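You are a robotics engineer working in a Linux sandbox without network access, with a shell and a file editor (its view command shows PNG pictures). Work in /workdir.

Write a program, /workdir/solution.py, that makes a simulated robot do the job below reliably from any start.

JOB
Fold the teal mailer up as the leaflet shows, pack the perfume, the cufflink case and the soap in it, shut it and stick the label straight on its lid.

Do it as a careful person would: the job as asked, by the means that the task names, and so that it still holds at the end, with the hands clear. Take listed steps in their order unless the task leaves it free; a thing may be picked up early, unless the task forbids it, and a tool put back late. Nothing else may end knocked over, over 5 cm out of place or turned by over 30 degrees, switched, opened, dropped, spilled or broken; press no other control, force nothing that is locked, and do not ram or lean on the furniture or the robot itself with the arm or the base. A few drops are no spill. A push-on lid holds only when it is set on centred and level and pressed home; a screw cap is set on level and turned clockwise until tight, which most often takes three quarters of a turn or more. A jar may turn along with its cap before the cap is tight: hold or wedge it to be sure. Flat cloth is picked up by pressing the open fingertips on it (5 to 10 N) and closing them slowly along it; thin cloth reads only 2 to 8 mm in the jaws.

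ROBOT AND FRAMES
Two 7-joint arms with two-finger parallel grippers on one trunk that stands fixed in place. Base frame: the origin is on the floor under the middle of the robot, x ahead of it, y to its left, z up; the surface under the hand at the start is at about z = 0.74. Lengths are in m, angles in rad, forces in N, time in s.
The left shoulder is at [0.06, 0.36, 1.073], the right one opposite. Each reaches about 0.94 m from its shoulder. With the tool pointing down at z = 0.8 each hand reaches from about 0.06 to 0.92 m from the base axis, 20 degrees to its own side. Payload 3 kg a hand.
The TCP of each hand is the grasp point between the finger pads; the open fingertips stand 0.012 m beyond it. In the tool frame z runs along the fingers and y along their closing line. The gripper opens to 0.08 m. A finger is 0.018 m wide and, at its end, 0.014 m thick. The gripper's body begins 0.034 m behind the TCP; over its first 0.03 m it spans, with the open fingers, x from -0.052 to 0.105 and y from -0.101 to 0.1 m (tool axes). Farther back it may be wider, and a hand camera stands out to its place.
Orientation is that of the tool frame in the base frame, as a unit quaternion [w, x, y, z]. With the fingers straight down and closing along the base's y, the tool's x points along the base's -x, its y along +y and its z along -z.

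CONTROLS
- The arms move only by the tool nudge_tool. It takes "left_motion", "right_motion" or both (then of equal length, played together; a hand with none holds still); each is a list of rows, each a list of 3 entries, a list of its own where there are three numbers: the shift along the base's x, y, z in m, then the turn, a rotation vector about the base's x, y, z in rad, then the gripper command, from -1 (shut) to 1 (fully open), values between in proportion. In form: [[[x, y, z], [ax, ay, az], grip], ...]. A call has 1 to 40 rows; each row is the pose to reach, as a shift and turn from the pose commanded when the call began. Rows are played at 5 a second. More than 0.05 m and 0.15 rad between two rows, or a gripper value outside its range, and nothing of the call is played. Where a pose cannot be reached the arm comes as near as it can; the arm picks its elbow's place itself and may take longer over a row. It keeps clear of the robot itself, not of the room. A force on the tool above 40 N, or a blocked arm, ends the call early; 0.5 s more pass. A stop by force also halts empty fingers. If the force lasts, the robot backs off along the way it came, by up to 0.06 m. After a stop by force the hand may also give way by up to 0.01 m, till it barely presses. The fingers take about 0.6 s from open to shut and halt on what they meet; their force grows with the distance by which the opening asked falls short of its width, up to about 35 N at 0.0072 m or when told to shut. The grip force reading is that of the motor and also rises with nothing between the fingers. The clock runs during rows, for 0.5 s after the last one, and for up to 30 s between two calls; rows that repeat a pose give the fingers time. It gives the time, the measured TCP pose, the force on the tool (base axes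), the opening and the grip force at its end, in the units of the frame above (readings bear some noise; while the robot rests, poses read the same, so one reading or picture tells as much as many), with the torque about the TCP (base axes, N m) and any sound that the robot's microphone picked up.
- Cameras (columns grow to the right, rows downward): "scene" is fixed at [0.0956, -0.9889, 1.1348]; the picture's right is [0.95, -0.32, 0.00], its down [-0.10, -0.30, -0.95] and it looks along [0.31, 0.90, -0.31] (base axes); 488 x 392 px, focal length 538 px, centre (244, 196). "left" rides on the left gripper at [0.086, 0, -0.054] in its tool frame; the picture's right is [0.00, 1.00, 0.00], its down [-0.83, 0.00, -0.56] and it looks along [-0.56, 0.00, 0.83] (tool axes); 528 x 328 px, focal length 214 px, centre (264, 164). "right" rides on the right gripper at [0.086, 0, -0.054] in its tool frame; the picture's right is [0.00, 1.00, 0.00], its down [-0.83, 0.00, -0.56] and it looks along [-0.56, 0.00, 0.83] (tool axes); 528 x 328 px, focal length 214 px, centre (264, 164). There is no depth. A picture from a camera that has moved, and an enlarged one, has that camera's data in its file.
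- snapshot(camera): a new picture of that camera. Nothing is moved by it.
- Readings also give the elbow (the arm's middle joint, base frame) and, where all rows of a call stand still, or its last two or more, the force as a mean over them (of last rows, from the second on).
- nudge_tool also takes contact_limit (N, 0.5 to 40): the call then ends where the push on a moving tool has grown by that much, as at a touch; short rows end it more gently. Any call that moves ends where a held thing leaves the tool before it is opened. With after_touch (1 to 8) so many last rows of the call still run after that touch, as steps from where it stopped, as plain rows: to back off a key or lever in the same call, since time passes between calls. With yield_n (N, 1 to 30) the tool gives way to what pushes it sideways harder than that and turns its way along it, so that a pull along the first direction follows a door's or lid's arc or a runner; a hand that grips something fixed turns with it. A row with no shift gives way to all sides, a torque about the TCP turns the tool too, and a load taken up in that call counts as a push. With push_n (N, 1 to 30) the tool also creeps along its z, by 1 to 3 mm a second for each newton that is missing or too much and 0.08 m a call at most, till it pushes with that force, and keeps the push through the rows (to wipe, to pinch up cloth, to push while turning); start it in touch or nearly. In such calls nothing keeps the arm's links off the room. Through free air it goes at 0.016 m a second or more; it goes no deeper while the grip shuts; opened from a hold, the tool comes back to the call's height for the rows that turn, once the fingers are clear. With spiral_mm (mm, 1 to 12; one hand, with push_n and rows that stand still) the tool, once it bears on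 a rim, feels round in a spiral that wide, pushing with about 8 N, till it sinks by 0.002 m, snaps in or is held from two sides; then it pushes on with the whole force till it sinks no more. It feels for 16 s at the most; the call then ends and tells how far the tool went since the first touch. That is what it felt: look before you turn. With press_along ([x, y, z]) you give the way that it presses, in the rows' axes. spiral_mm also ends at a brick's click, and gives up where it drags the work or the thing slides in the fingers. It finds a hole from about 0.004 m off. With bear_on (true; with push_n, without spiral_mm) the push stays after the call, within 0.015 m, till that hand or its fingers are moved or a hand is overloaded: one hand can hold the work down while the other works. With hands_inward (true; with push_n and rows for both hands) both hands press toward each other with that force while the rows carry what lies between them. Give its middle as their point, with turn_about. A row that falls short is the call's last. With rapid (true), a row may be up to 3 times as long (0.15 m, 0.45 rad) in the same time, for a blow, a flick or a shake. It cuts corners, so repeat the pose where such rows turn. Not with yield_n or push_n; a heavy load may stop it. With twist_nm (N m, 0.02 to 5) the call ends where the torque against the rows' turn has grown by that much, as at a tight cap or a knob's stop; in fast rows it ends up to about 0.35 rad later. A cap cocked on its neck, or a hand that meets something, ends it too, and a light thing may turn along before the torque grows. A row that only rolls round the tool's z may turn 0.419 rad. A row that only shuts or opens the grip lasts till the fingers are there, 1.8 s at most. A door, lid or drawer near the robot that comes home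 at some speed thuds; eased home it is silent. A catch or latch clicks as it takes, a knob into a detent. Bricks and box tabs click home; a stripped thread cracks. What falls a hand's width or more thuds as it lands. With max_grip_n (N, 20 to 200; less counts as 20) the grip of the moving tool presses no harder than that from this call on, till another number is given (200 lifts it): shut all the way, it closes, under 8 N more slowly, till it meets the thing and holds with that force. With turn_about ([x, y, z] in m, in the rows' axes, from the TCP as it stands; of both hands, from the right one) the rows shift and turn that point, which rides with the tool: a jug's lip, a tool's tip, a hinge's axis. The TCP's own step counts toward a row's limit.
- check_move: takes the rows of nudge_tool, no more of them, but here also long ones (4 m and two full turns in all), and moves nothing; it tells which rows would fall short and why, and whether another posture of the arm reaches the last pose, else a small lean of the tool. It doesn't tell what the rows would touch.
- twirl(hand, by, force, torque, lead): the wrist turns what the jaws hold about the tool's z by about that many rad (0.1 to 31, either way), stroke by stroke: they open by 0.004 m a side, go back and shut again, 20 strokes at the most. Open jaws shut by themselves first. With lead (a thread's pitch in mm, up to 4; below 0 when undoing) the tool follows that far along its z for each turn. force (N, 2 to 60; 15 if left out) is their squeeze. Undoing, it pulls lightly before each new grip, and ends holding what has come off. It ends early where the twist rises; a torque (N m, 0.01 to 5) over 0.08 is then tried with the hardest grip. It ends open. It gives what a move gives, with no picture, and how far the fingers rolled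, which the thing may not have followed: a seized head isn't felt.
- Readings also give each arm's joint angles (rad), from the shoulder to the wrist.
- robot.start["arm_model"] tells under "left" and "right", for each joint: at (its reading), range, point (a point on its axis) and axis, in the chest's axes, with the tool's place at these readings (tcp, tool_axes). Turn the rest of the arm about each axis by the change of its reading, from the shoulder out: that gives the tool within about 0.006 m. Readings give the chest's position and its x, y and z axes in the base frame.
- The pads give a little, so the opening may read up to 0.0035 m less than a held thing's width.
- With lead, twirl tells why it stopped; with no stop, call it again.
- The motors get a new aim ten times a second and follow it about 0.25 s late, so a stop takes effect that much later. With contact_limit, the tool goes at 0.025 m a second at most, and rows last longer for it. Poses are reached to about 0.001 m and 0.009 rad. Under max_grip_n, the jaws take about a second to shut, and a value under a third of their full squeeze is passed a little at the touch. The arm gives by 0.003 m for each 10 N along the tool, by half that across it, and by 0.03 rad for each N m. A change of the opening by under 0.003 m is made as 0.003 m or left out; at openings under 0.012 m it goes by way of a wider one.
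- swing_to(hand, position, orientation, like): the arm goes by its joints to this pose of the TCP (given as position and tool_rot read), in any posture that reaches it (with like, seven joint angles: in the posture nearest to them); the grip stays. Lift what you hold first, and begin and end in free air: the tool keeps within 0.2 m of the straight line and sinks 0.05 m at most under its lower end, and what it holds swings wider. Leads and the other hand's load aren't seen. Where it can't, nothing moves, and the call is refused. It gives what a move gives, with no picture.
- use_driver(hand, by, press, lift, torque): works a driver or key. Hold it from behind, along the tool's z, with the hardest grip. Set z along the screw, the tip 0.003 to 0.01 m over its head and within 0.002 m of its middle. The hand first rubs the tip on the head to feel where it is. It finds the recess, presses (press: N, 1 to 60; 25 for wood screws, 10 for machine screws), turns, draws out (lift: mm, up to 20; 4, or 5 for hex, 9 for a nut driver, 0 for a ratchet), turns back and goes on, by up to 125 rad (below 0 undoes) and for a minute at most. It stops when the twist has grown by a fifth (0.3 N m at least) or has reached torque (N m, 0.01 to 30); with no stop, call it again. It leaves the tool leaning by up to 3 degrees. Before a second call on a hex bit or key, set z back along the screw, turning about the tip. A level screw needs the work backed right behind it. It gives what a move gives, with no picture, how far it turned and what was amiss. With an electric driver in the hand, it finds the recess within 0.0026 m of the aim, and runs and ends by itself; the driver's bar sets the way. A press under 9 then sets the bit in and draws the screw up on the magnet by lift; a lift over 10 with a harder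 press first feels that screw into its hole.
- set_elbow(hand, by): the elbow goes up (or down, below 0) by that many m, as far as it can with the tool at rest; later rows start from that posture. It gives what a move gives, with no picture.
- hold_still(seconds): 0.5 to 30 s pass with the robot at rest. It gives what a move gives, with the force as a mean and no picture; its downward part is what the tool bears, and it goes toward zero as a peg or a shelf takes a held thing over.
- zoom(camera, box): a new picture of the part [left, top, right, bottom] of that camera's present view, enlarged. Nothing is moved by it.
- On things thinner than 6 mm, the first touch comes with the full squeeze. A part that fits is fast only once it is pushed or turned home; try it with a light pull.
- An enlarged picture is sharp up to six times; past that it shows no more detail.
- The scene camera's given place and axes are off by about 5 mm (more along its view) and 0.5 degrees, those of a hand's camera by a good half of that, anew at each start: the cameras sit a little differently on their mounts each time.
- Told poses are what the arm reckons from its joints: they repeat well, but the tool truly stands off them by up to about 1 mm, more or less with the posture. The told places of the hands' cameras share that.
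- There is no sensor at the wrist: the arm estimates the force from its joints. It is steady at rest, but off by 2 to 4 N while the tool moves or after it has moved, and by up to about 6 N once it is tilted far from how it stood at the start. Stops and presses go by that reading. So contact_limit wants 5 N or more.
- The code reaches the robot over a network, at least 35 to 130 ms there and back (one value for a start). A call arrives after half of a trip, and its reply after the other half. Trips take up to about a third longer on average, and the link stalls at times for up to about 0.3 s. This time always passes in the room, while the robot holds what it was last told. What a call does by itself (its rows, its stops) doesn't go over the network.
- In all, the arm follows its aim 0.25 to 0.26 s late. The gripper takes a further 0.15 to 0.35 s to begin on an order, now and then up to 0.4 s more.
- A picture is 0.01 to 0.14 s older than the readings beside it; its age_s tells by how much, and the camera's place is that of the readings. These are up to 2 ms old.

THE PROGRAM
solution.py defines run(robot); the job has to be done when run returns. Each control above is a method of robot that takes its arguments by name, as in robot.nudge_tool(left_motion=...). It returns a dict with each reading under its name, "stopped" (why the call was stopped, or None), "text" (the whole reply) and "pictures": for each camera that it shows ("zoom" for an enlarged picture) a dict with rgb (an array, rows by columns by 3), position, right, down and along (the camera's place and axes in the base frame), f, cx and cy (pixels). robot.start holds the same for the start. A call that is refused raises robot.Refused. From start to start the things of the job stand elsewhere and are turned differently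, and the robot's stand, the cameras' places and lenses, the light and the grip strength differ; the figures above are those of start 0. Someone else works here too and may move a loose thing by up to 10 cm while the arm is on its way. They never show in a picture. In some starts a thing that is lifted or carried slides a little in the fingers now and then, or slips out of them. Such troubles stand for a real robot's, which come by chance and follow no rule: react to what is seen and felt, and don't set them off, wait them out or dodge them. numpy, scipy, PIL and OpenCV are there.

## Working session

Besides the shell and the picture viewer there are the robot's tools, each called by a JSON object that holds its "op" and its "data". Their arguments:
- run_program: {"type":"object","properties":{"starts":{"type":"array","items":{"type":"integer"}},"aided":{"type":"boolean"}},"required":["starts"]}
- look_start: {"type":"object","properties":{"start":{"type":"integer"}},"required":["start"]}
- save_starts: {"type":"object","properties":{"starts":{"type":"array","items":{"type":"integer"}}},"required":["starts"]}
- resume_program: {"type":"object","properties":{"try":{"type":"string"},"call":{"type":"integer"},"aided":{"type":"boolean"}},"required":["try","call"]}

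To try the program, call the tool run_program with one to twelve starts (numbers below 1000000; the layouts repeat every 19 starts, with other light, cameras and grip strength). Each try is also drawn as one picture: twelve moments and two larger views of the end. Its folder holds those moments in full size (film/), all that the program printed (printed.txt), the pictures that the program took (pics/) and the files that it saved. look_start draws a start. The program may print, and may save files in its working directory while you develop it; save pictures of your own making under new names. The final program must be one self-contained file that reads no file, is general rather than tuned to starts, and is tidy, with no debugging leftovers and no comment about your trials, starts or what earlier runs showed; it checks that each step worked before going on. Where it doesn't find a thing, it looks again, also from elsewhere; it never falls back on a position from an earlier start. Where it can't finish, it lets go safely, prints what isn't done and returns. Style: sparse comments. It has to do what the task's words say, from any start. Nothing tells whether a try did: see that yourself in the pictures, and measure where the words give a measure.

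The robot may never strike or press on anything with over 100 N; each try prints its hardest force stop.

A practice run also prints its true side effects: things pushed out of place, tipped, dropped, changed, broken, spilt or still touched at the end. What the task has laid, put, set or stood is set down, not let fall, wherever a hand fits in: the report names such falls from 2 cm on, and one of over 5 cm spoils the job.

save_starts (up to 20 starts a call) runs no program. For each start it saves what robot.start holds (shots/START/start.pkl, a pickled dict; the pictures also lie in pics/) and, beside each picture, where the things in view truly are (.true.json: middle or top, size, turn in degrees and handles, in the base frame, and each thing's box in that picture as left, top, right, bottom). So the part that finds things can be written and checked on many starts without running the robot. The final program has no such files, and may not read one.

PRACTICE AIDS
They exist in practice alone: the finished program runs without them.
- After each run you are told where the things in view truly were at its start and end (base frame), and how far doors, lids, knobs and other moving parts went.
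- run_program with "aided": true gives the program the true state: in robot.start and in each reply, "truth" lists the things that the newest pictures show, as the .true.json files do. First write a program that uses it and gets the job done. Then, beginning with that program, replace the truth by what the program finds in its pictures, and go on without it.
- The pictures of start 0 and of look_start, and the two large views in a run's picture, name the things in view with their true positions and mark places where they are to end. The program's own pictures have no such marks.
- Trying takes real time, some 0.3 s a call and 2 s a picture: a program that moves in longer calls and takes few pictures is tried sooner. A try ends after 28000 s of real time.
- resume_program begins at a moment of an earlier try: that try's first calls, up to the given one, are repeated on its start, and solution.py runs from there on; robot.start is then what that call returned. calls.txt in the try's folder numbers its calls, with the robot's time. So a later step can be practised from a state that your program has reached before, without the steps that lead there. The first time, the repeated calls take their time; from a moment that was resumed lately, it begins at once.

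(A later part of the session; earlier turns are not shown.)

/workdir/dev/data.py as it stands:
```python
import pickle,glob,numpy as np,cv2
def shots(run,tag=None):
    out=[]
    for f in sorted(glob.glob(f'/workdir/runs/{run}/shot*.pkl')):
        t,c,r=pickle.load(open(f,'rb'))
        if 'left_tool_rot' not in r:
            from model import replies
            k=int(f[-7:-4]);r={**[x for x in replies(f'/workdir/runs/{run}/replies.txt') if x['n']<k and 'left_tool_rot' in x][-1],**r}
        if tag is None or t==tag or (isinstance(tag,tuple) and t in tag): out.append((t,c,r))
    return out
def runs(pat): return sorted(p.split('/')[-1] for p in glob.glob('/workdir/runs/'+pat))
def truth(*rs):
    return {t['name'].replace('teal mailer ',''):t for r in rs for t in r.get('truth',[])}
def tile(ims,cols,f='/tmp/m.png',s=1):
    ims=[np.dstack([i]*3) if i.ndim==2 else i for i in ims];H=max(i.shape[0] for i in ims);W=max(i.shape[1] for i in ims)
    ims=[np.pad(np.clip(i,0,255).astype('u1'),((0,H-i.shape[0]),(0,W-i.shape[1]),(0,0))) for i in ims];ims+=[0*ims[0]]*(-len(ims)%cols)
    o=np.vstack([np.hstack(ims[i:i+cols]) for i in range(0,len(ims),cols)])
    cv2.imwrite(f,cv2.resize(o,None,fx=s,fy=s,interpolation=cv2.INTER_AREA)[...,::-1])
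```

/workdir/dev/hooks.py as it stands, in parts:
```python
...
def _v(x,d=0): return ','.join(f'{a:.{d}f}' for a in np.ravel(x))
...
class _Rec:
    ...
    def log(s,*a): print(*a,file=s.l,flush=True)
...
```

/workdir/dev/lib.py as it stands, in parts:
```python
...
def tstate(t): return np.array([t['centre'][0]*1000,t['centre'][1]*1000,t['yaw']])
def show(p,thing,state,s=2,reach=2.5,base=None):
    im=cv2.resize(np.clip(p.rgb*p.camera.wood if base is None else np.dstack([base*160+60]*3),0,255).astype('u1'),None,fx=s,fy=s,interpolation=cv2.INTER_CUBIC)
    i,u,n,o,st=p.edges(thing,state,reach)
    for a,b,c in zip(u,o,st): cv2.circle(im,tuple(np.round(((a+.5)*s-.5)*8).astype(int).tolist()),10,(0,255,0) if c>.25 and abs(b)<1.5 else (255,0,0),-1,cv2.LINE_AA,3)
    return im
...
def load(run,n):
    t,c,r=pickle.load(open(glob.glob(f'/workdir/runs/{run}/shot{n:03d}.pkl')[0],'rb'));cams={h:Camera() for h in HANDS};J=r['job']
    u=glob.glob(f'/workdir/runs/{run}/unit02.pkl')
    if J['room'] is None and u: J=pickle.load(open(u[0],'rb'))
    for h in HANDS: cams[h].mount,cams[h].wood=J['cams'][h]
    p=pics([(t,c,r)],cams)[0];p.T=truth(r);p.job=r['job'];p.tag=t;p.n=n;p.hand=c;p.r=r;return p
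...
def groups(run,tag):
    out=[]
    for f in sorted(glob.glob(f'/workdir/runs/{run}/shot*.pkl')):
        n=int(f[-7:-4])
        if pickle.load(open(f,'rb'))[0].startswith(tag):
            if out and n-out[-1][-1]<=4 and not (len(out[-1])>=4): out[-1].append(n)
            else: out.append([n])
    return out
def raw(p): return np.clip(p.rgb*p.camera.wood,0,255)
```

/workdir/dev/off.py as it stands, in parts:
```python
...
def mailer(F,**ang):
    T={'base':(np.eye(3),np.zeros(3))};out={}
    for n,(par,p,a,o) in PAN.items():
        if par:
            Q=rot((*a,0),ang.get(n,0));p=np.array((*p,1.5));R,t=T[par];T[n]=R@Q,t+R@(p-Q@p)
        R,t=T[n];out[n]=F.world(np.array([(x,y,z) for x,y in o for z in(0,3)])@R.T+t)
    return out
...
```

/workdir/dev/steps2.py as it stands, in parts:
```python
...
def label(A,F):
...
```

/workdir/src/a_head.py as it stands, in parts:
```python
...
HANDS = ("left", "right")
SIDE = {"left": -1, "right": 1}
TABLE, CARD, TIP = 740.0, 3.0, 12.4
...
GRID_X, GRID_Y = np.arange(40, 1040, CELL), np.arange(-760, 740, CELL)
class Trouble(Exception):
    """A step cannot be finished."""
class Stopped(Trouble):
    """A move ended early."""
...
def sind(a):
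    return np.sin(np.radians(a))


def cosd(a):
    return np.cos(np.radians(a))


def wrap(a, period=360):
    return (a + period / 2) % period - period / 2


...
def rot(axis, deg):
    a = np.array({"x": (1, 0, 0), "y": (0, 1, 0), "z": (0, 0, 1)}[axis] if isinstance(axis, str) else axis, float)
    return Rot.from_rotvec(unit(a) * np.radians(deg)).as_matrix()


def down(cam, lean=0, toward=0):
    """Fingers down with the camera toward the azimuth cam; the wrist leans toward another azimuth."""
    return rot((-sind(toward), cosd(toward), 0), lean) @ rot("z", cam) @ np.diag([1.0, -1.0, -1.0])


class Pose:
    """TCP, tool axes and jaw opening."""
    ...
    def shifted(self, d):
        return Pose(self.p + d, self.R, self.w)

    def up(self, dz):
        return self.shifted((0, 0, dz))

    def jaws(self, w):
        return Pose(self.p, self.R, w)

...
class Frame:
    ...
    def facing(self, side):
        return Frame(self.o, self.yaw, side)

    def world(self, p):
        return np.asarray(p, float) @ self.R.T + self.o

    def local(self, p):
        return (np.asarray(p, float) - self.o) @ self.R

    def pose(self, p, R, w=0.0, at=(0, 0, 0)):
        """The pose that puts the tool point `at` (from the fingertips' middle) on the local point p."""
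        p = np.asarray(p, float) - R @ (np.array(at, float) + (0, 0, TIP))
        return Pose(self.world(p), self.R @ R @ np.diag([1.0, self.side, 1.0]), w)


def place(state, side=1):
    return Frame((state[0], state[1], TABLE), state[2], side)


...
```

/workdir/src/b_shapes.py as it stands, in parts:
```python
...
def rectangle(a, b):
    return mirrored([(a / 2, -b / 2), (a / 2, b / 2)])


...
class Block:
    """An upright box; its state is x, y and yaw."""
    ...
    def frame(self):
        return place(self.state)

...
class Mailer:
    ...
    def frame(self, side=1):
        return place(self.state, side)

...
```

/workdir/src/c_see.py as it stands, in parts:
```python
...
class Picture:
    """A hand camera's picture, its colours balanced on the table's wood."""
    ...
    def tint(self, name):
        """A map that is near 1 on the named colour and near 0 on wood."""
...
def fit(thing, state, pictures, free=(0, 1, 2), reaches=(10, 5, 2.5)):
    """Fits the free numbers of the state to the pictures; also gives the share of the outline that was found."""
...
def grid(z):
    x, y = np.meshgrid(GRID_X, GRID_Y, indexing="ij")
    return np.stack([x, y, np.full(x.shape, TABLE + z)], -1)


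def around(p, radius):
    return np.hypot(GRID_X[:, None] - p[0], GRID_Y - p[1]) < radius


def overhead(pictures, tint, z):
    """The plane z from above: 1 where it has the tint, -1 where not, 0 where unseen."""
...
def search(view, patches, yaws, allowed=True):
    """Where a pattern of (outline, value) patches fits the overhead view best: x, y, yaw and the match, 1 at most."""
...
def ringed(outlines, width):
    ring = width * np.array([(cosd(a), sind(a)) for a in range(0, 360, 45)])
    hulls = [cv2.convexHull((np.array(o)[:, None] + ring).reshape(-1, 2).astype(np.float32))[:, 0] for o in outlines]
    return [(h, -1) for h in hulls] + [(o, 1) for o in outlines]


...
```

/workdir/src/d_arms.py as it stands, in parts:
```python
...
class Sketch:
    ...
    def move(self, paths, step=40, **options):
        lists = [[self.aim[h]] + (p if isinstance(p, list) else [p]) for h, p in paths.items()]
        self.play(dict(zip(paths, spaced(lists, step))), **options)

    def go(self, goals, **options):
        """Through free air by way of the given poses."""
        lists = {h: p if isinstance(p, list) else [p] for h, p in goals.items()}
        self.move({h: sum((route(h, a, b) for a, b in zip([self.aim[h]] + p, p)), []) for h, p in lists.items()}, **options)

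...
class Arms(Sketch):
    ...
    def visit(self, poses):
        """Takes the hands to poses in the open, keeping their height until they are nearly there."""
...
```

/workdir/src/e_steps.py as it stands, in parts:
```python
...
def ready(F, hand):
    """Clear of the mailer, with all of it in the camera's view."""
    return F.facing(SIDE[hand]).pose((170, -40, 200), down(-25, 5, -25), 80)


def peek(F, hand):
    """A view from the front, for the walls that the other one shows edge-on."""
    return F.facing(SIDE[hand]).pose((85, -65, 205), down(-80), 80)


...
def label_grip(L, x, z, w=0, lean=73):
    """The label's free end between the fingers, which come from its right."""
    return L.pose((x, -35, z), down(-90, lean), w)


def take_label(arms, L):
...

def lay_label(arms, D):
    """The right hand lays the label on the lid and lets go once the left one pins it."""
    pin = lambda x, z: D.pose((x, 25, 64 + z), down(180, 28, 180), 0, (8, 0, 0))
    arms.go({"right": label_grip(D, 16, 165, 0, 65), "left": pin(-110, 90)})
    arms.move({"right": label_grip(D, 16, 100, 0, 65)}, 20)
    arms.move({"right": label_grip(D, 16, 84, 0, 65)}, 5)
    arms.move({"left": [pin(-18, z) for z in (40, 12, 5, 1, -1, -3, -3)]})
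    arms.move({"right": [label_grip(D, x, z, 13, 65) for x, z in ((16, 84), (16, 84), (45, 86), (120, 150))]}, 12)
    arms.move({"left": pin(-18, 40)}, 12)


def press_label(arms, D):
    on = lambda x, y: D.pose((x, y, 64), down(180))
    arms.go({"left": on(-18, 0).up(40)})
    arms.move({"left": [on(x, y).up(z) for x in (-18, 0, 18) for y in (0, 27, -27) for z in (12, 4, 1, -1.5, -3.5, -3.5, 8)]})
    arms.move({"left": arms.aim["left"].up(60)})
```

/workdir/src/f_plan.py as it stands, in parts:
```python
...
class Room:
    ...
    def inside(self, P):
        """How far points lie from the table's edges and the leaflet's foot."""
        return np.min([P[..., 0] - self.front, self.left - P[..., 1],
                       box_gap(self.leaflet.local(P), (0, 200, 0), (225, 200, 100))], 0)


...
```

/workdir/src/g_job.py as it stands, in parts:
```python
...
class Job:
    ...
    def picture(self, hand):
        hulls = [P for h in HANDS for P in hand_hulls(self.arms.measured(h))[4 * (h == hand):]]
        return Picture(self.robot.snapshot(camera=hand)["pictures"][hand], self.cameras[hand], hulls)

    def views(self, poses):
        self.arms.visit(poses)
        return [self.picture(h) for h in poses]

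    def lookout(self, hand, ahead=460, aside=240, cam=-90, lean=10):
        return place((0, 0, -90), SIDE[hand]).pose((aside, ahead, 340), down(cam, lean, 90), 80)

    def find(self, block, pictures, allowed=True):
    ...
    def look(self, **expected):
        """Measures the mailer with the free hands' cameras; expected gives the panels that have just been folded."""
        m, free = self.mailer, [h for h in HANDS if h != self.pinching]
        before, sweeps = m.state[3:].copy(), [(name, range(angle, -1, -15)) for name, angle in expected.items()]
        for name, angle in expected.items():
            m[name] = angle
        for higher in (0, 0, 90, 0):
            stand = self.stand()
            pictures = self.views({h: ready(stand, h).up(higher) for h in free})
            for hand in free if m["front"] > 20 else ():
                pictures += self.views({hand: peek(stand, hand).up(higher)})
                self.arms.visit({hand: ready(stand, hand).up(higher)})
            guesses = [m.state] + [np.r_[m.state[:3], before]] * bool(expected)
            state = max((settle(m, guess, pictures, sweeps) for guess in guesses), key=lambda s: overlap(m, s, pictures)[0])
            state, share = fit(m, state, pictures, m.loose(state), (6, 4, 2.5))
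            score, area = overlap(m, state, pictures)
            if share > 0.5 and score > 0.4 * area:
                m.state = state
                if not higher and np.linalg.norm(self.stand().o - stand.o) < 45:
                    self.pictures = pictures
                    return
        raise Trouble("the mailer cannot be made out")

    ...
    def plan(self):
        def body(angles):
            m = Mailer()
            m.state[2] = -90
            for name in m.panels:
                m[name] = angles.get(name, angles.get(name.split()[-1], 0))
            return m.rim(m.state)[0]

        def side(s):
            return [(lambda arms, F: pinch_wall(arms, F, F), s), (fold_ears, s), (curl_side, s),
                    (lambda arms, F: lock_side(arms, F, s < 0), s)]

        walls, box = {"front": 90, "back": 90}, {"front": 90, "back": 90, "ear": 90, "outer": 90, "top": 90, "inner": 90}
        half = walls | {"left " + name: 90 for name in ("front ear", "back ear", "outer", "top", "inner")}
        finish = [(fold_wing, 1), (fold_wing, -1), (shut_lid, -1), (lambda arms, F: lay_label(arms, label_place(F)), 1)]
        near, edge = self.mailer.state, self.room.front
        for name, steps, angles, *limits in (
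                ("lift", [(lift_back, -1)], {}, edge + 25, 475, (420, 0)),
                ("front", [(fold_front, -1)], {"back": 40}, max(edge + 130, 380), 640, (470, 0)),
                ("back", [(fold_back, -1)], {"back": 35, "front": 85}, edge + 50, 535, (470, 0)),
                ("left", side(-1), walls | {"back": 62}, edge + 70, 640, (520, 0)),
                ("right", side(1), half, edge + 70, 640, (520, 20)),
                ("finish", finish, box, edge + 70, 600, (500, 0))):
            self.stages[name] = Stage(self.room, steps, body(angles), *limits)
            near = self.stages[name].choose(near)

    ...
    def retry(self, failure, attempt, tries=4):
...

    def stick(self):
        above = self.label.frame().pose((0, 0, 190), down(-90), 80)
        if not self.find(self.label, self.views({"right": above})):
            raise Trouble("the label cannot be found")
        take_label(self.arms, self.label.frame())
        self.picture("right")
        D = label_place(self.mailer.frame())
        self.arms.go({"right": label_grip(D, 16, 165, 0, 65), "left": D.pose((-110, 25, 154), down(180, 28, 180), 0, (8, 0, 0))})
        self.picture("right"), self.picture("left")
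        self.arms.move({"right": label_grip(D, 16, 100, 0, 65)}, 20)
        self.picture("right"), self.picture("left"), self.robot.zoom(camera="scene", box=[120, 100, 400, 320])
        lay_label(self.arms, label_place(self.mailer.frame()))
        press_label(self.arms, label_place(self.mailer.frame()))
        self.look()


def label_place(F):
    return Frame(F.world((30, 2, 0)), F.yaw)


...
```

```bash
cd /workdir; cat > /tmp/t.py <<'E'
from lib import *
g=sum(groups('071*','stick'),[]);print(g)
p=load('071*',g[0]);b=Block("label", "white", (56, 84, 0), 75);t=np.array((443,-446,-89.))
st,m=search(overhead([p],'white',75),ringed([rectangle(56,84)],12),range(-180,0,6),around(t,130));print(st,m,fit(b,st,[p]))
tile([show(p,b,t,1),p.tint('white')*160]+[raw(load('071*',n)) for n in g[2:6]],3,s=1)
E
./py /tmp/t.py
```

```text
[401, 407, 409, 410, 412, 413]
[ 440. -448.  -90.] 0.35877335 (array([ 442. , -446.7,  -89.3]), np.float64(1.0))
```

View /tmp/m.png

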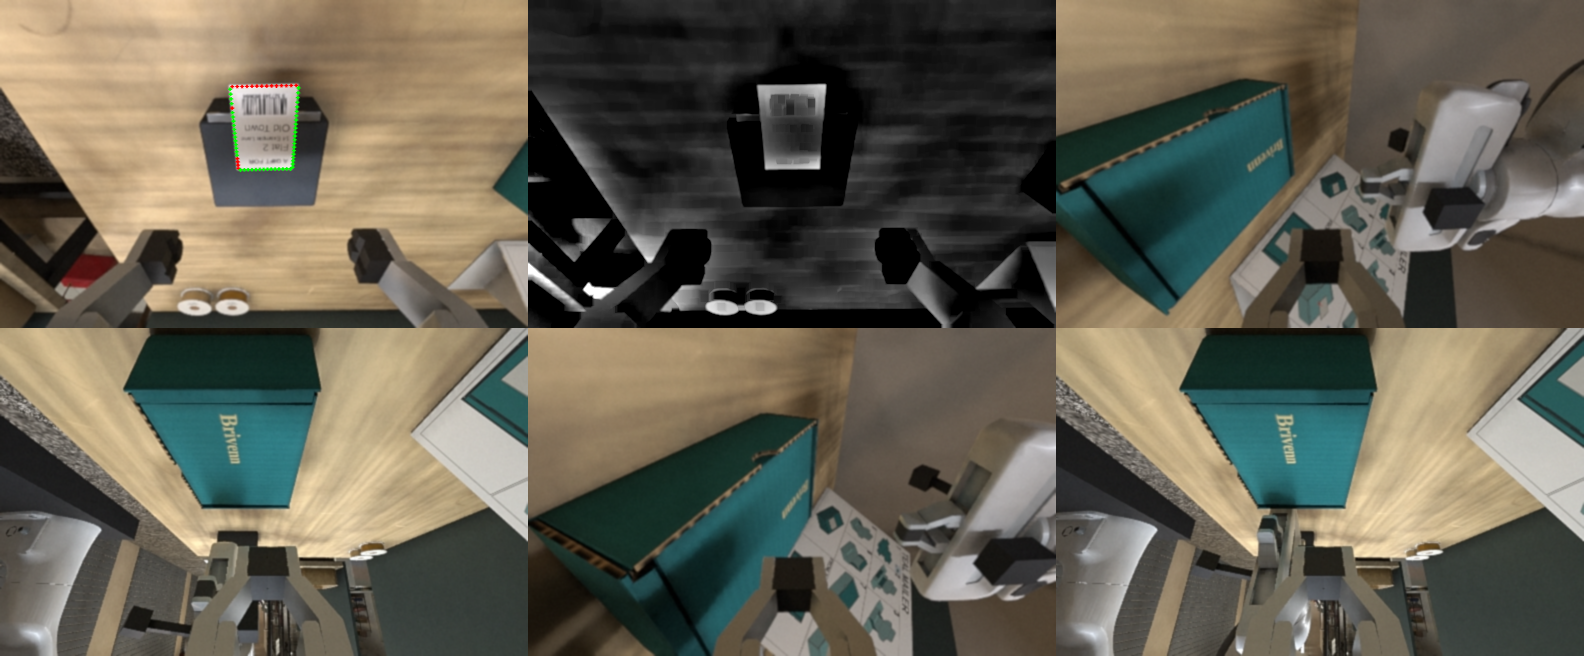

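```bash
cd /workdir; cat > dev/t_label.py <<'E'
from lib import *
import sys
K=sys.argv[1];old=Picture.tint
def tint(s,name):
    if name=='white' and name not in s.tints and K!='-':
        R,G,B=cv2.split(s.rgb);gb=lambda x,k:cv2.GaussianBlur(x,(0,0),k);cl=lambda x,k:cv2.morphologyEx(x,cv2.MORPH_CLOSE,np.ones((k,k),np.uint8));di=lambda x,k:cv2.dilate(x,np.ones((k,k),np.uint8));mn=np.minimum
        s.tints[name]=eval(K,globals()|locals())
    return old(s,name)
Picture.tint=tint;b=Block("label", "white", (56, 84, 0), 75);A=[];ims=[]
def f(P,allowed):
    st,match=search(overhead(P,b.tint,75),ringed([rectangle(*b.size[:2])],12),range(-180,0,6),allowed)
    st,share=max((fit(b,st+(0,0,t),P) for t in(0,45,90,-45)),key=lambda f:f[1]);return st,match,share
for run,n in [(r,3) for r in runs('067*')+['066_start8']]+[('071*',401)]:
    p=load(run,n);t=tstate(p.T['label']);s,m,sh=f([p],around(t,60));s2,m2,sh2=f([p],around((450,-400),330)&~around(t,70));print(run[4:],wrap(s-t,180),f'{m:.2f} {sh:.2f} | {m2:.2f} {sh2:.2f}',end=';; ');ims.append(p.tint('white')*200)
print();tile(ims,4,s=.7)
E
./py dev/t_label.py - & ./py dev/t_label.py '(v:=cl(mn(2.5*(B-R),R),9))/np.maximum(0.85*gb(di(v,41),8),0.7*gb(di(R,41),8))'; wait
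```

```text
start0 [-1.5 -1.6 -0.5] 0.77 0.89 | 0.63 0.70;; start12 [-1.9 -2.  -0.6] 0.77 1.00 | 0.46 0.39;; start14 [ 0.7 -0.5  0. ] 0.78 1.00 | 0.40 0.00;; start30 [-1.3 -0.3 -0.9] 0.80 0.91 | 0.36 0.00;; start6 [ 0.3 -2.2  0.2] 0.84 1.00 | 0.36 0.00;; start7 [-0.6 -1.7 -0.7] 0.71 0.83 | 0.39 0.00;; start8 [-1.6 -1.6 -0.6] 0.87 0.99 | 0.39 0.00;;  [-1.3 -0.8 -0.4] 0.78 1.00 | 0.25 0.00;; 
start0 [-0.9 -1.6 -0.5] 0.76 0.91 | 0.42 0.69;; start12 [-1.6 -2.  -0.6] 0.90 1.00 | 0.46 0.59;; start14 [ 1.4 -0.1 -0.1] 0.84 1.00 | 0.30 0.34;; start30 [-1.  -0.3 -0.9] 0.77 0.94 | 0.28 0.33;; start6 [ 0.8 -1.9 -0.1] 0.87 1.00 | 0.27 0.34;; start7 [-0.2 -1.4 -0.6] 0.53 0.89 | 0.37 0.42;; start8 [-0.9 -1.5 -0.8] 0.94 1.00 | 0.29 0.33;;  [-1.  -0.7 -0.3] 0.36 1.00 | 0.33 0.63;; 
```

```bash
cd /workdir; python3 - <<'E'
import json,glob,os
for d in sorted(glob.glob('shots/*'),key=lambda d:int(d.split('/')[1])):
    T={}
    for f in glob.glob(d+'/**/*.true.json',recursive=True):
        j=json.load(open(f));j=j if isinstance(j,list) else j.get('things',j)
        for t in j: T[t['name']]=t
    print(d[6:],*[f"{k[:3]}:{T[k]['centre'][0]*1000:.0f},{T[k]['centre'][1]*1000:.0f},{T[k]['yaw']:.0f}" for k in T if k=='label' or 'reel' in k][:2],end=' | ')
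E
./ed <<'E'
@@ c_
                value = cv2.morphologyEx(B, cv2.MORPH_CLOSE, np.ones((7, 7), np.uint8))
                value = 1.2 * value / (cv2.GaussianBlur(value, (0, 0), 25) + 0.03) - 1
=>
                value = cv2.morphologyEx(np.minimum(2.5 * (B - R), R), cv2.MORPH_CLOSE, np.ones((9, 9), np.uint8))
                value /= cv2.GaussianBlur(cv2.dilate(np.maximum(0.85 * value, 0.7 * R), np.ones((41, 41), np.uint8)), (0, 0), 8)
E
ls runs | grep 062; ls runs/062*/pics | head -40
```

```text
0 lab:382,-506,-86 | 1 lab:524,-479,-85 | 2 lab:348,-549,-94 | 3 lab:635,-427,-89 | 4 lab:535,-272,-118 | 5 lab:438,-490,-55 | 6 lab:567,-399,-77 | 7 lab:382,-283,-56 | 8 lab:562,-420,-88 | 9 lab:534,-399,-60 | 10 lab:640,-405,-120 | 11 lab:443,-446,-89 | 12 lab:664,-324,-97 | 13 lab:528,-254,-112 | 14 lab:608,-464,-65 | 15 lab:619,-403,-89 | 16 lab:401,-466,-124 | 17 lab:558,-414,-62 | 18 lab:323,-536,-86 | 062_start6
195_scene.json
195_scene.png
196_zoom.json
196_zoom.png
204_zoom.json
204_zoom.png
207_zoom.json
207_zoom.png
212_zoom.json
212_zoom.png
213_left.json
213_left.png
214_zoom.json
214_zoom.png
```

```bash
cd /workdir; grep -c "2.5 \* (B - R)" src/c_see.py; ./ed <<'E'
@@ g_
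    def reachable(self):
        return (self.room.inside(grid(0)) > 0) & around(self.arms.chain["left"].point[0], 780)
=>
    def reachable(self, hand):
        """The part of the table on which a hand's things can be: the goods at the left, the label at the right."""
        if hand == "right":
            return around(self.arms.chain[hand].point[0], 700) & (GRID_Y < -170)
        return around(self.arms.chain[hand].point[0], 780) & (self.room.inside(grid(0)) > 0)
@@ g_
grid(0)[..., 0] < lines[0] + 480):
=>
self.reachable("right")):
@@ g_
across[0]], self.reachable())
=>
across[0]], self.reachable("left"))
@@ g_
    def sight(self, good):
        """Measures a good on the table from close above; looks round for it if it is not where it was."""
        allowed = self.reachable()
=>
    def sight(self, block, hand="left"):
        """Measures a thing from close above; looks round for it if it is not where it was."""
        allowed = self.reachable(hand)
@@ g_
            was, cam = good.state, min((0, 90, 180, 270), key=lambda c: abs(wrap(good.state[2] + c - 170)))
            above = place(was).pose((10 * cosd(cam), 10 * sind(cam), 115), down(cam), 80)
            if not self.find(good, self.views({"left": above}), allowed & around(was, 130)):
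                self.find(good, self.views({"left": self.lookout("left", ahead, aside)}), allowed)
            elif np.linalg.norm((good.state - was)[:2]) < 25:
                return
        raise Trouble(f"the {good.name} cannot be found")
=>
            was, cam = block.state, min((0, 90, 180, 270), key=lambda c: abs(wrap(block.state[2] + c - 175)))
            above = place(was).pose((10 * cosd(cam), 10 * sind(cam), 115 + block.foot), down(cam), 80)
            if not self.find(block, self.views({hand: above}), allowed & around(was, 130)):
                self.find(block, self.views({hand: self.lookout(hand, ahead, aside)}), allowed)
            elif np.linalg.norm((block.state - was)[:2]) < 25:
                return
        raise Trouble(f"the {block.name} cannot be found")
@@ g_
        above = self.label.frame().pose((0, 0, 190), down(-90), 80)
        if not self.find(self.label, self.views({"right": above})):
            raise Trouble("the label cannot be found")
=>
        F = self.mailer.frame()
        self.views({h: F.facing(SIDE[h]).pose((190, -30, 90), down(180, 50, 0), 80) for h in HANDS})
        self.views({h: F.facing(SIDE[h]).pose((160, -30, 60), down(-10, 30, -10), 80) for h in HANDS})
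        self.arms.visit({h: ready(F, h) for h in HANDS})
        self.sight(self.label, "right")
@@ g_
self.robot.zoom(camera="scene", box=[120, 100, 400, 320])
=>
self.robot.snapshot(camera="scene")
@@ g_
        press_label(self.arms, label_place(self.mailer.frame()))
=>
        self.picture("left")
        press_label(self.arms, label_place(self.mailer.frame()))
@@ f_
    def cost(self, spots):
        x, gap = spots[:, 0], self.room.gap(self.cloud + np.pad(spots, ((0, 0), (0, 1)))[:, None]).min(1)
=>
    def cost(self, spots, turn=0):
        x, gap = spots[:, 0], self.room.gap(self.cloud @ rot("z", turn).T + np.pad(spots, ((0, 0), (0, 1)))[:, None]).min(1)
@@ f_
    def suits(self, state, leeway=90):
        here, there = self.cost(np.array([state[:2], self.spot[:2]]))
        return here - there + 6 * wrap(state[2] + 90) ** 2 < leeway
=>
    def suits(self, state, leeway=90, straight=6):
        turn = wrap(state[2] + 90)
        return self.cost(state[None, :2], turn)[0] - self.cost(self.spot[None, :2])[0] + straight * turn ** 2 < leeway
@@ g_
        elif not stage.suits(self.mailer.state) and
=>
        elif not stage.suits(self.mailer.state, 150, 2) and
E
./build 99 '071_start30' 20
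```

```text
1
runs/071_start30 call 399
```

{"op": "resume_program", "data": {"try": "071_start30", "call": 399, "aided": true}}

```text
start 30: the program ran to its end; ended at 920 s after 52 calls; force stops 0; side effects: none; picture: runs/072_start30/film.png
truly, at the start (base frame, m): teal mailer middle [0.422, 0.006, 0.741], turned -109.0 degrees; perfume middle [0.517, 0.285, 0.751], turned 5.0 degrees; teal mailer inside top [0.426, 0.005, 0.743], turned -109.0 degrees; cufflink case middle [0.402, 0.272, 0.75], turned 68.0 degrees; soap middle [0.607, 0.198, 0.749], turned 39.0 degrees; label middle [0.443, -0.446, 0.815], turned -89.0 degrees; teal mailer left inner wall middle [0.485, 0.184, 0.741], turned to 0.0 degrees (shut 90.0, open 0.0); teal mailer left wall top middle [0.474, 0.153, 0.741], turned to 0.0 degrees (shut 90.0, open 0.0); teal mailer right lid wing middle [0.557, -0.149, 0.741], turned to 0.0 degrees (shut 90.0, open 0.0); teal mailer right back ear middle [0.468, -0.13, 0.741], turned to 0.0 degrees (shut 90.0, open 0.0); teal mailer left outer wall middle [0.463, 0.121, 0.741], turned to -0.0 degrees (shut 90.0, open 0.0); teal mailer lid middle [0.59, -0.052, 0.741], turned to -0.0 degrees (shut 90.0, open 0.0); teal mailer back wall middle [0.507, -0.023, 0.741], turned to -0.0 degrees (shut 90.0, open 0.0); teal mailer left back ear middle [0.543, 0.084, 0.741], turned to 0.0 degrees (shut 90.0, open 0.0); teal mailer left front ear middle [0.377, 0.143, 0.741], turned to -0.0 degrees (shut 90.0, open 0.0); leaflet middle [0.806, 0.211, 0.873], turned -91.0 degrees
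truly, at the end (base frame, m): label middle [0.52, -0.029, 0.802], turned -80.0 degrees; teal mailer right wall top middle [0.518, -0.086, 0.803], turned to 77.8 degrees (shut 90.0, open 0.0); teal mailer left wall top middle [0.508, 0.089, 0.803], turned to 77.5 degrees (shut 90.0, open 0.0); teal mailer right outer wall middle [0.518, -0.089, 0.772], turned to 89.7 degrees (shut 90.0, open 0.0); teal mailer left outer wall middle [0.508, 0.092, 0.772], turned to 89.7 degrees (shut 90.0, open 0.0); teal mailer right lid wing middle [0.518, -0.077, 0.778], turned to 91.6 degrees (shut 90.0, open 0.0); teal mailer left lid wing middle [0.51, 0.08, 0.778], turned to 91.4 degrees (shut 90.0, open 0.0); teal mailer right inner wall middle [0.518, -0.082, 0.774], turned to 101.4 degrees (shut 90.0, open 0.0); teal mailer left inner wall middle [0.509, 0.085, 0.774], turned to 101.7 degrees (shut 90.0, open 0.0); teal mailer lid middle [0.514, 0.002, 0.8], turned to 91.5 degrees (shut 90.0, open 0.0); teal mailer front wall middle [0.454, -0.002, 0.772], turned to 89.6 degrees (shut 90.0, open 0.0); teal mailer tuck flap middle [0.457, -0.001, 0.771], turned to 88.0 degrees (shut 90.0, open 0.0); teal mailer back wall middle [0.572, 0.005, 0.772], turned to 90.8 degrees (shut 90.0, open 0.0); label feeder middle [0.485, -0.445, 0.777], turned -89.0 degrees; leaflet middle [0.806, 0.211, 0.873], turned -91.0 degrees
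truly, parts that move: teal mailer left inner wall turns from 90 (shut) to 0 (open) degrees: 0 at the start, 0 to 101.7 on the way, 101.7 at the end; teal mailer left wall top turns from 90 (shut) to 0 (open) degrees: 0 at the start, 0 to 78.2 on the way, 77.5 at the end; teal mailer right lid wing turns from 90 (shut) to 0 (open) degrees: 0 at the start, -1.3 to 160.8 on the way, 91.6 at the end; teal mailer right back ear turns from 90 (shut) to 0 (open) degrees: 0 at the start, 0 to 0 on the way, 0 at the end; teal mailer left outer wall turns from 90 (shut) to 0 (open) degrees: -0 at the start, -0 to 89.9 on the way, 89.7 at the end; teal mailer lid turns from 90 (shut) to 0 (open) degrees: -0 at the start, -2.1 to 91.5 on the way, 91.5 at the end; teal mailer back wall turns from 90 (shut) to 0 (open) degrees: -0 at the start, -0 to 91.2 on the way, 90.8 at the end; teal mailer left back ear turns from 90 (shut) to 0 (open) degrees: 0 at the start, 0 to 0 on the way, 0 at the end
20:stick t=920
```

```bash
cd /workdir; ./lg '072*' 20 99 200 | head -90
```

```text
#### unit 20 stick call 408
  >find label 442,-447,-89 match=0.79 share=0.17 -1.3,-0.8,-0.5
420 865s take_label+4   label=446,-442,824,-85,16 
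421 867s take_label+5   label=446,-444,870,-85,23 
422 868s take_label+6   label=446,-444,900,-85,22 
423 shot  label=446,-444,899,-85,24
424 872s stick+9   label=521,-28,892,-82,30 
425 shot  RFE=90
427 874s stick+11   label=520,-26,827,-82,30 
431 876s lay_label+3   label=520,-26,893,-82,29 
432 877s lay_label+4   label=521,-27,826,-82,31 
433 879s lay_label+5   label=521,-23,816,-82,24 
434 881s lay_label+6 lF=0,-0,8  label=520,-24,815,-82,34 
435 885s lay_label+7 lF=-1,-0,8  label=520,-27,810,-81,18 
436 886s lay_label+8   label=519,-28,802,-80,2 
  >look 513,1,-87 share=0.73 ov=0.44 err=-0.2,-0.7,0.1
```

```bash
cd /workdir; cat > /tmp/t.py <<'E'
from lib import *
g=sum(groups('072*','stick'),[]);print(g)
ims=[]
for n in g:
    t,c,r=pickle.load(open(f'runs/072_start30/shot{n:03d}.pkl','rb'));ims.append(r['pictures'][c]['rgb'][:328])
tile(ims,3,s=1)
E
./py /tmp/t.py
```

```text
[410, 411, 413, 414, 423, 425, 426, 428, 429, 430, 437]
```

View /tmp/m.png

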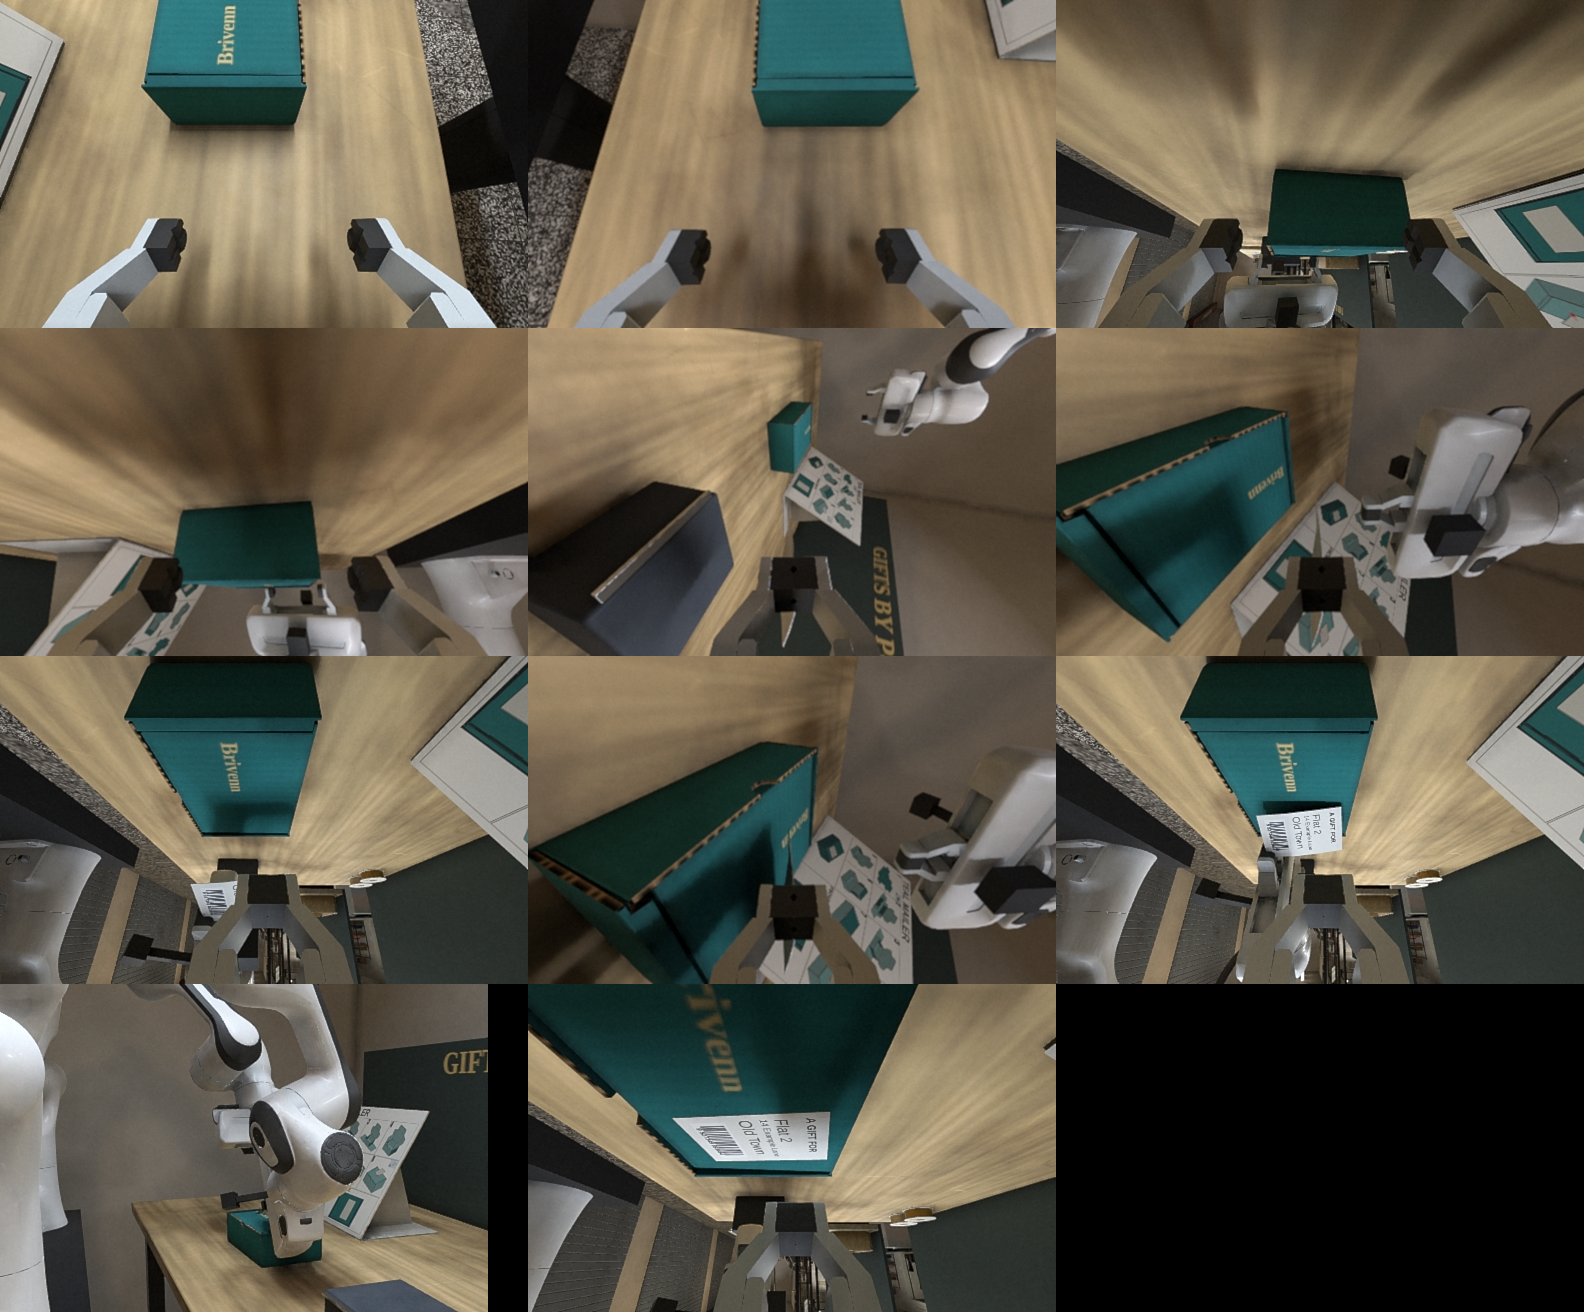

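```bash
cd /workdir; python3 - <<'E'
import re
s=open('src/e_steps.py').read()
a=s.index('def lay_label');b=s.index('def press_label')
s=s[:a]+'''def show_label(arms, D):
    """Holds the label over the lid, right under the left camera."""
    arms.go({"right": [label_grip(D, 60, 170, 0, 65), label_grip(D, 16, 135, 0, 65)], "left": D.pose((-85, 0, 175), down(0, 36, 180), 80)})
    arms.move({"right": label_grip(D, 16, 112, 0, 65)}, 15)


def lay_label(arms, D):
    """The right hand sets the label's long edge on the lid and lets go once the left one pins it."""
    pin = lambda x, z, lean=26: D.pose((x, 14, 64 + z), down(180, lean, 180), 0, (8, 0, 0))
    held = arms.aim["right"]
    low = held.up(TABLE + 85 - held.p[2] - TIP * held.R[2, 2])
    arms.go({"left": [arms.aim["left"].shifted(D.R @ (-70, 0, 0)), pin(-160, 110), pin(-80, 60)]})
    arms.move({"right": low}, 5)
    arms.move({"left": [pin(-23, z) for z in (35, 12, 5, 1, -1, -3, -3)]})
    arms.move({"right": [low.jaws(13).shifted(D.R @ (x, 0, z)) for x, z in ((0, 0), (0, 0), (32, 2), (110, 66))]}, 12)
    arms.move({"left": [pin(-23, -3, lean) for lean in (20, 14, 8, 3, 0)] + [pin(-23, 6, 0), pin(-23, 20, 0)]})


'''+s[b:]
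s=s.replace('''    arms.go({"left": on(-18, 0).up(40)})
''','').replace("for z in (12, 4, 1, -1.5, -3.5, -3.5, 8)]","for z in (12, 4, 1, -1.5, -3.5, -5.5, -5.5, -5.5, 8)]")
s=s.replace('''def peek(F, hand):
    """A view from the front, for the walls that the other one shows edge-on."""
''','''def peek(F, hand, shut):
    """A second view: from the front for the walls that the first shows edge-on, or from low down for the lid."""
    if shut:
        return F.facing(SIDE[hand]).pose((160, -30, 115), down(-10, 35, -10), 80)
''')
open('src/e_steps.py','w').write(s)
s=open('src/g_job.py').read()
a=s.index('    def stick');b=s.index('def label_place')
s=s[:a]+'''    def straighten(self, D):
        """Measures the label in the fingers, and turns the hand until its long edge lies level and along the lid's side."""
        held, q = HeldLabel(self.label), self.arms.aim["right"]
        state = np.r_[D.world((0, 0, 0))[:2], D.yaw, 98, -10, -25]
        for _ in range(4):
            state, share = fit(held, state, [self.picture("left")], range(6), (16, 8, 4, 2.5))
            if share < 0.6:
                raise Stopped("the label is not between the fingers")
            turn = Rot.align_vectors([D.R[:, 1]], [held.axes(state)[:, 1]])[0]
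            middle = q.p + turn.apply(place(state).world((0, 0, state[3])) - q.p)
            shift = D.R @ np.clip((-2, 0, 0) - D.local(middle), (-5, -12, 0), (12, 12, 0))
            q = Pose(q.p + shift, turn.as_matrix() @ q.R)
            self.arms.move({"right": q}, 6)
            if np.degrees(turn.magnitude()) < 2.5:
                return
            state = np.r_[(middle + shift)[:2], D.yaw, middle[2] - TABLE, 0, state[5]]

    def apply_label(self):
        self.sight(self.label, "right")
        take_label(self.arms, self.label.frame())
        D = label_place(self.mailer.frame())
        show_label(self.arms, D)
        self.straighten(D)
        lay_label(self.arms, D)

    def stuck(self):
        """The label as the last look showed it on the lid, if it did."""
        label = Block("label", "white", self.label.size, 63)
        return label if self.find(label, self.pictures[:2], around(self.mailer.state, 70)) else None

    def stick(self):
        def attempt():
            if not self.stuck():
                self.apply_label()
            press_label(self.arms, label_place(self.mailer.frame()))
            self.look()
            return self.stuck() and self.mailer["lid"] > 86

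        self.retry("the label is not on the shut lid", attempt)
        skew = wrap(self.stuck().state[2] - self.mailer.state[2], 180)
        if abs(skew) > 5:
            raise Trouble(f"the label sits {abs(skew):.0f} degrees askew")


'''+s[b:]
s=s.replace("peek(stand, hand)",'peek(stand, hand, m["lid"] > 60)').replace("score > 0.4 * area","score > 0.25 * area")
s=s.replace("(lambda arms, F: lay_label(arms, label_place(F)), 1)]","(labelling, 1)]").replace('''        walls, box =''','''        def labelling(arms, F):
            show_label(arms, label_place(F))
            lay_label(arms, label_place(F))

        walls, box =''')
open('src/g_job.py','w').write(s)
E
./ed <<'E'
@@ b_
class Mailer:
=>
class HeldLabel(Block):
    """The label in the air; its state is x, y, yaw, height, pitch and roll."""

    def __init__(self, label):
        super().__init__(label.name, label.tint, label.size)

    def axes(self, state):
        return rot("z", state[2]) @ rot("x", state[4]) @ rot("y", state[5])

    def rim(self, state):
        R = self.axes(state)
        return self.points @ R.T + place(state).world((0, 0, state[3])), self.outward @ R.T

    def tangents(self, state):
        return np.cross(self.outward, (0, 0, 1)) @ self.axes(state).T

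    def shown(self, state, picture):
        return True


class Mailer:
@@ e_
    on = lambda x, y: D.pose((x, y, 64), down(180))
=>
    on = lambda x, y: D.pose((x, y, 64), down(180))
    arms.go({"left": on(-18, 0).up(30)})
@@ /workdir/dev/hooks.py
        o=f(*a,**kw);_Q[name]
=>
        o=f(*a,**kw)
        if name=='fit' and isinstance(a[0],HeldLabel): _U['R'].log('  >held',_v(o[0],1),f'{o[1]:.2f}')
        _Q[name]
@@ /workdir/dev/hooks.py
    R=_Rec(robot)
=>
    R=_U['R']=_Rec(robot)
E
cat > /tmp/t.py <<'E'
from lib import *
p=load('072*',429);D=label_place(place(p.job['mailer']));h=HeldLabel(Block("label", "white", (56, 84, 0), 75))
print(D.yaw,fit(h,np.r_[D.o[:2],D.yaw,86,-10,-25],[p],range(6),(16,8,4,2.5)))
g=groups('072*','look')[-1];P=[load('072*',n) for n in g[:2]];b=Block('l','white',(56,84,0),63);print(Job.find(None,b,P,around(D.o,70)),b.state)
E
./py /tmp/t.py; ./build 99 '071_start30' 20
```

```text
-87.0283275250782 (array([520.7, -25.2, -85.1,  89.1,  -6. , -31.3]), np.float64(1.0))
True [520.4 -29.4 -80.3]
runs/071_start30 call 399
```

{"op": "resume_program", "data": {"try": "071_start30", "call": 399, "aided": true}}

```text
start 30: the program ran to its end; ended at 913 s after 42 calls; force stops 0; side effects: none; picture: runs/073_start30/film.png
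truly, at the start (base frame, m): teal mailer middle [0.422, 0.006, 0.741], turned -109.0 degrees; perfume middle [0.517, 0.285, 0.751], turned 5.0 degrees; teal mailer inside top [0.426, 0.005, 0.743], turned -109.0 degrees; cufflink case middle [0.402, 0.272, 0.75], turned 68.0 degrees; soap middle [0.607, 0.198, 0.749], turned 39.0 degrees; label middle [0.443, -0.446, 0.815], turned -89.0 degrees; teal mailer left inner wall middle [0.485, 0.184, 0.741], turned to 0.0 degrees (shut 90.0, open 0.0); teal mailer left wall top middle [0.474, 0.153, 0.741], turned to 0.0 degrees (shut 90.0, open 0.0); teal mailer right lid wing middle [0.557, -0.149, 0.741], turned to 0.0 degrees (shut 90.0, open 0.0); teal mailer right back ear middle [0.468, -0.13, 0.741], turned to 0.0 degrees (shut 90.0, open 0.0); teal mailer left outer wall middle [0.463, 0.121, 0.741], turned to -0.0 degrees (shut 90.0, open 0.0); teal mailer lid middle [0.59, -0.052, 0.741], turned to -0.0 degrees (shut 90.0, open 0.0); teal mailer back wall middle [0.507, -0.023, 0.741], turned to -0.0 degrees (shut 90.0, open 0.0); teal mailer left back ear middle [0.543, 0.084, 0.741], turned to 0.0 degrees (shut 90.0, open 0.0); teal mailer left front ear middle [0.377, 0.143, 0.741], turned to -0.0 degrees (shut 90.0, open 0.0); leaflet middle [0.806, 0.211, 0.873], turned -91.0 degrees
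truly, at the end (base frame, m): label middle [0.52, -0.031, 0.802], turned -87.0 degrees; teal mailer right wall top middle [0.519, -0.086, 0.803], turned to 77.8 degrees (shut 90.0, open 0.0); teal mailer left wall top middle [0.51, 0.089, 0.803], turned to 77.5 degrees (shut 90.0, open 0.0); teal mailer right outer wall middle [0.519, -0.089, 0.772], turned to 89.7 degrees (shut 90.0, open 0.0); teal mailer right lid wing middle [0.519, -0.077, 0.778], turned to 91.6 degrees (shut 90.0, open 0.0); teal mailer left outer wall middle [0.509, 0.092, 0.772], turned to 89.7 degrees (shut 90.0, open 0.0); teal mailer right inner wall middle [0.519, -0.082, 0.774], turned to 101.4 degrees (shut 90.0, open 0.0); teal mailer left inner wall middle [0.51, 0.085, 0.774], turned to 101.7 degrees (shut 90.0, open 0.0); teal mailer lid middle [0.515, 0.001, 0.8], turned to 91.5 degrees (shut 90.0, open 0.0); teal mailer front wall middle [0.455, -0.002, 0.772], turned to 89.6 degrees (shut 90.0, open 0.0); label feeder middle [0.484, -0.445, 0.777], turned -89.0 degrees; leaflet middle [0.806, 0.211, 0.873], turned -91.0 degrees
truly, parts that move: teal mailer left inner wall turns from 90 (shut) to 0 (open) degrees: 0 at the start, 0 to 101.7 on the way, 101.7 at the end; teal mailer left wall top turns from 90 (shut) to 0 (open) degrees: 0 at the start, 0 to 77.5 on the way, 77.5 at the end; teal mailer right lid wing turns from 90 (shut) to 0 (open) degrees: 0 at the start, 0 to 91.6 on the way, 91.6 at the end; teal mailer right back ear turns from 90 (shut) to 0 (open) degrees: 0 at the start, 0 to 0 on the way, 0 at the end; teal mailer left outer wall turns from 90 (shut) to 0 (open) degrees: -0 at the start, -0 to 89.7 on the way, 89.7 at the end; teal mailer lid turns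 from 90 (shut) to 0 (open) degrees: -0 at the start, -0 to 91.5 on the way, 91.5 at the end; teal mailer back wall turns from 90 (shut) to 0 (open) degrees: -0 at the start, -0 to 90.8 on the way, 90.8 at the end; teal mailer left back ear turns from 90 (shut) to 0 (open) degrees: 0 at the start, 0 to 0 on the way, 0 at the end
20:stick t=913
```

```bash
cd /workdir; ./lg '073*' 20 99 200 | head -90
```

```text
#### unit 20 stick call 408
  >find label  match=0.12 share=0.79 
  >find label 441,-447,-89 match=0.79 share=0.10 -1.7,-0.7,-0.5
413 850s take_label+4   label=446,-442,824,-85,16 
414 852s take_label+5   label=446,-444,869,-85,23 
415 853s take_label+6   label=446,-444,900,-85,22 
416 858s show_label+2   label=522,-27,862,-82,30 
417 859s show_label+3   label=522,-27,839,-82,31 
  >held 522.3,-26.3,-85.6,103.7,-7.8,-28.4 1.00
419 860s straighten+12   label=516,-27,845,-87,29 
  >held 515.6,-27.3,-85.9,106.8,1.7,-26.4 1.00
421 861s straighten+12   label=517,-25,844,-87,29 
423 870s lay_label+6   label=517,-25,818,-87,29 
424 872s lay_label+7 lF=-2,0,9  label=517,-25,819,-89,48 
425 876s lay_label+8 lF=-1,2,7  label=518,-26,813,-88,35 
426 878s lay_label+9   label=519,-30,802,-87,2 
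  >look 515,1,-87 share=0.78 ov=0.59 err=2.9,-0.7,0.2 LID:104/92
  >find label 520,-31,-87 match=0.75 share=0.36 0.4,-0.1,0.5
  >find label 520,-31,-87 match=0.75 share=0.36 0.4,-0.1,0.5
```

```bash
cd /workdir; cat > /tmp/t.py <<'E'
from lib import *
g=groups('073*','look')[-1];P=[load('073*',n) for n in g];m=Mailer();m.state=P[0].job['mailer'].copy();m['lid']=91;m.state[:3]=514.5,1.4,-87;print(m.state)
tile([raw(load('073*',420))]+[show(p,m,m.state,1) for p in P],3)
E
./py /tmp/t.py
```

```text
[514.5   1.4 -87.    0.   89.5  89.5  91.   90.   90.   90.   90.   79.  101.   95.8  90.   90.   90.   79.  101.   95.6]
```

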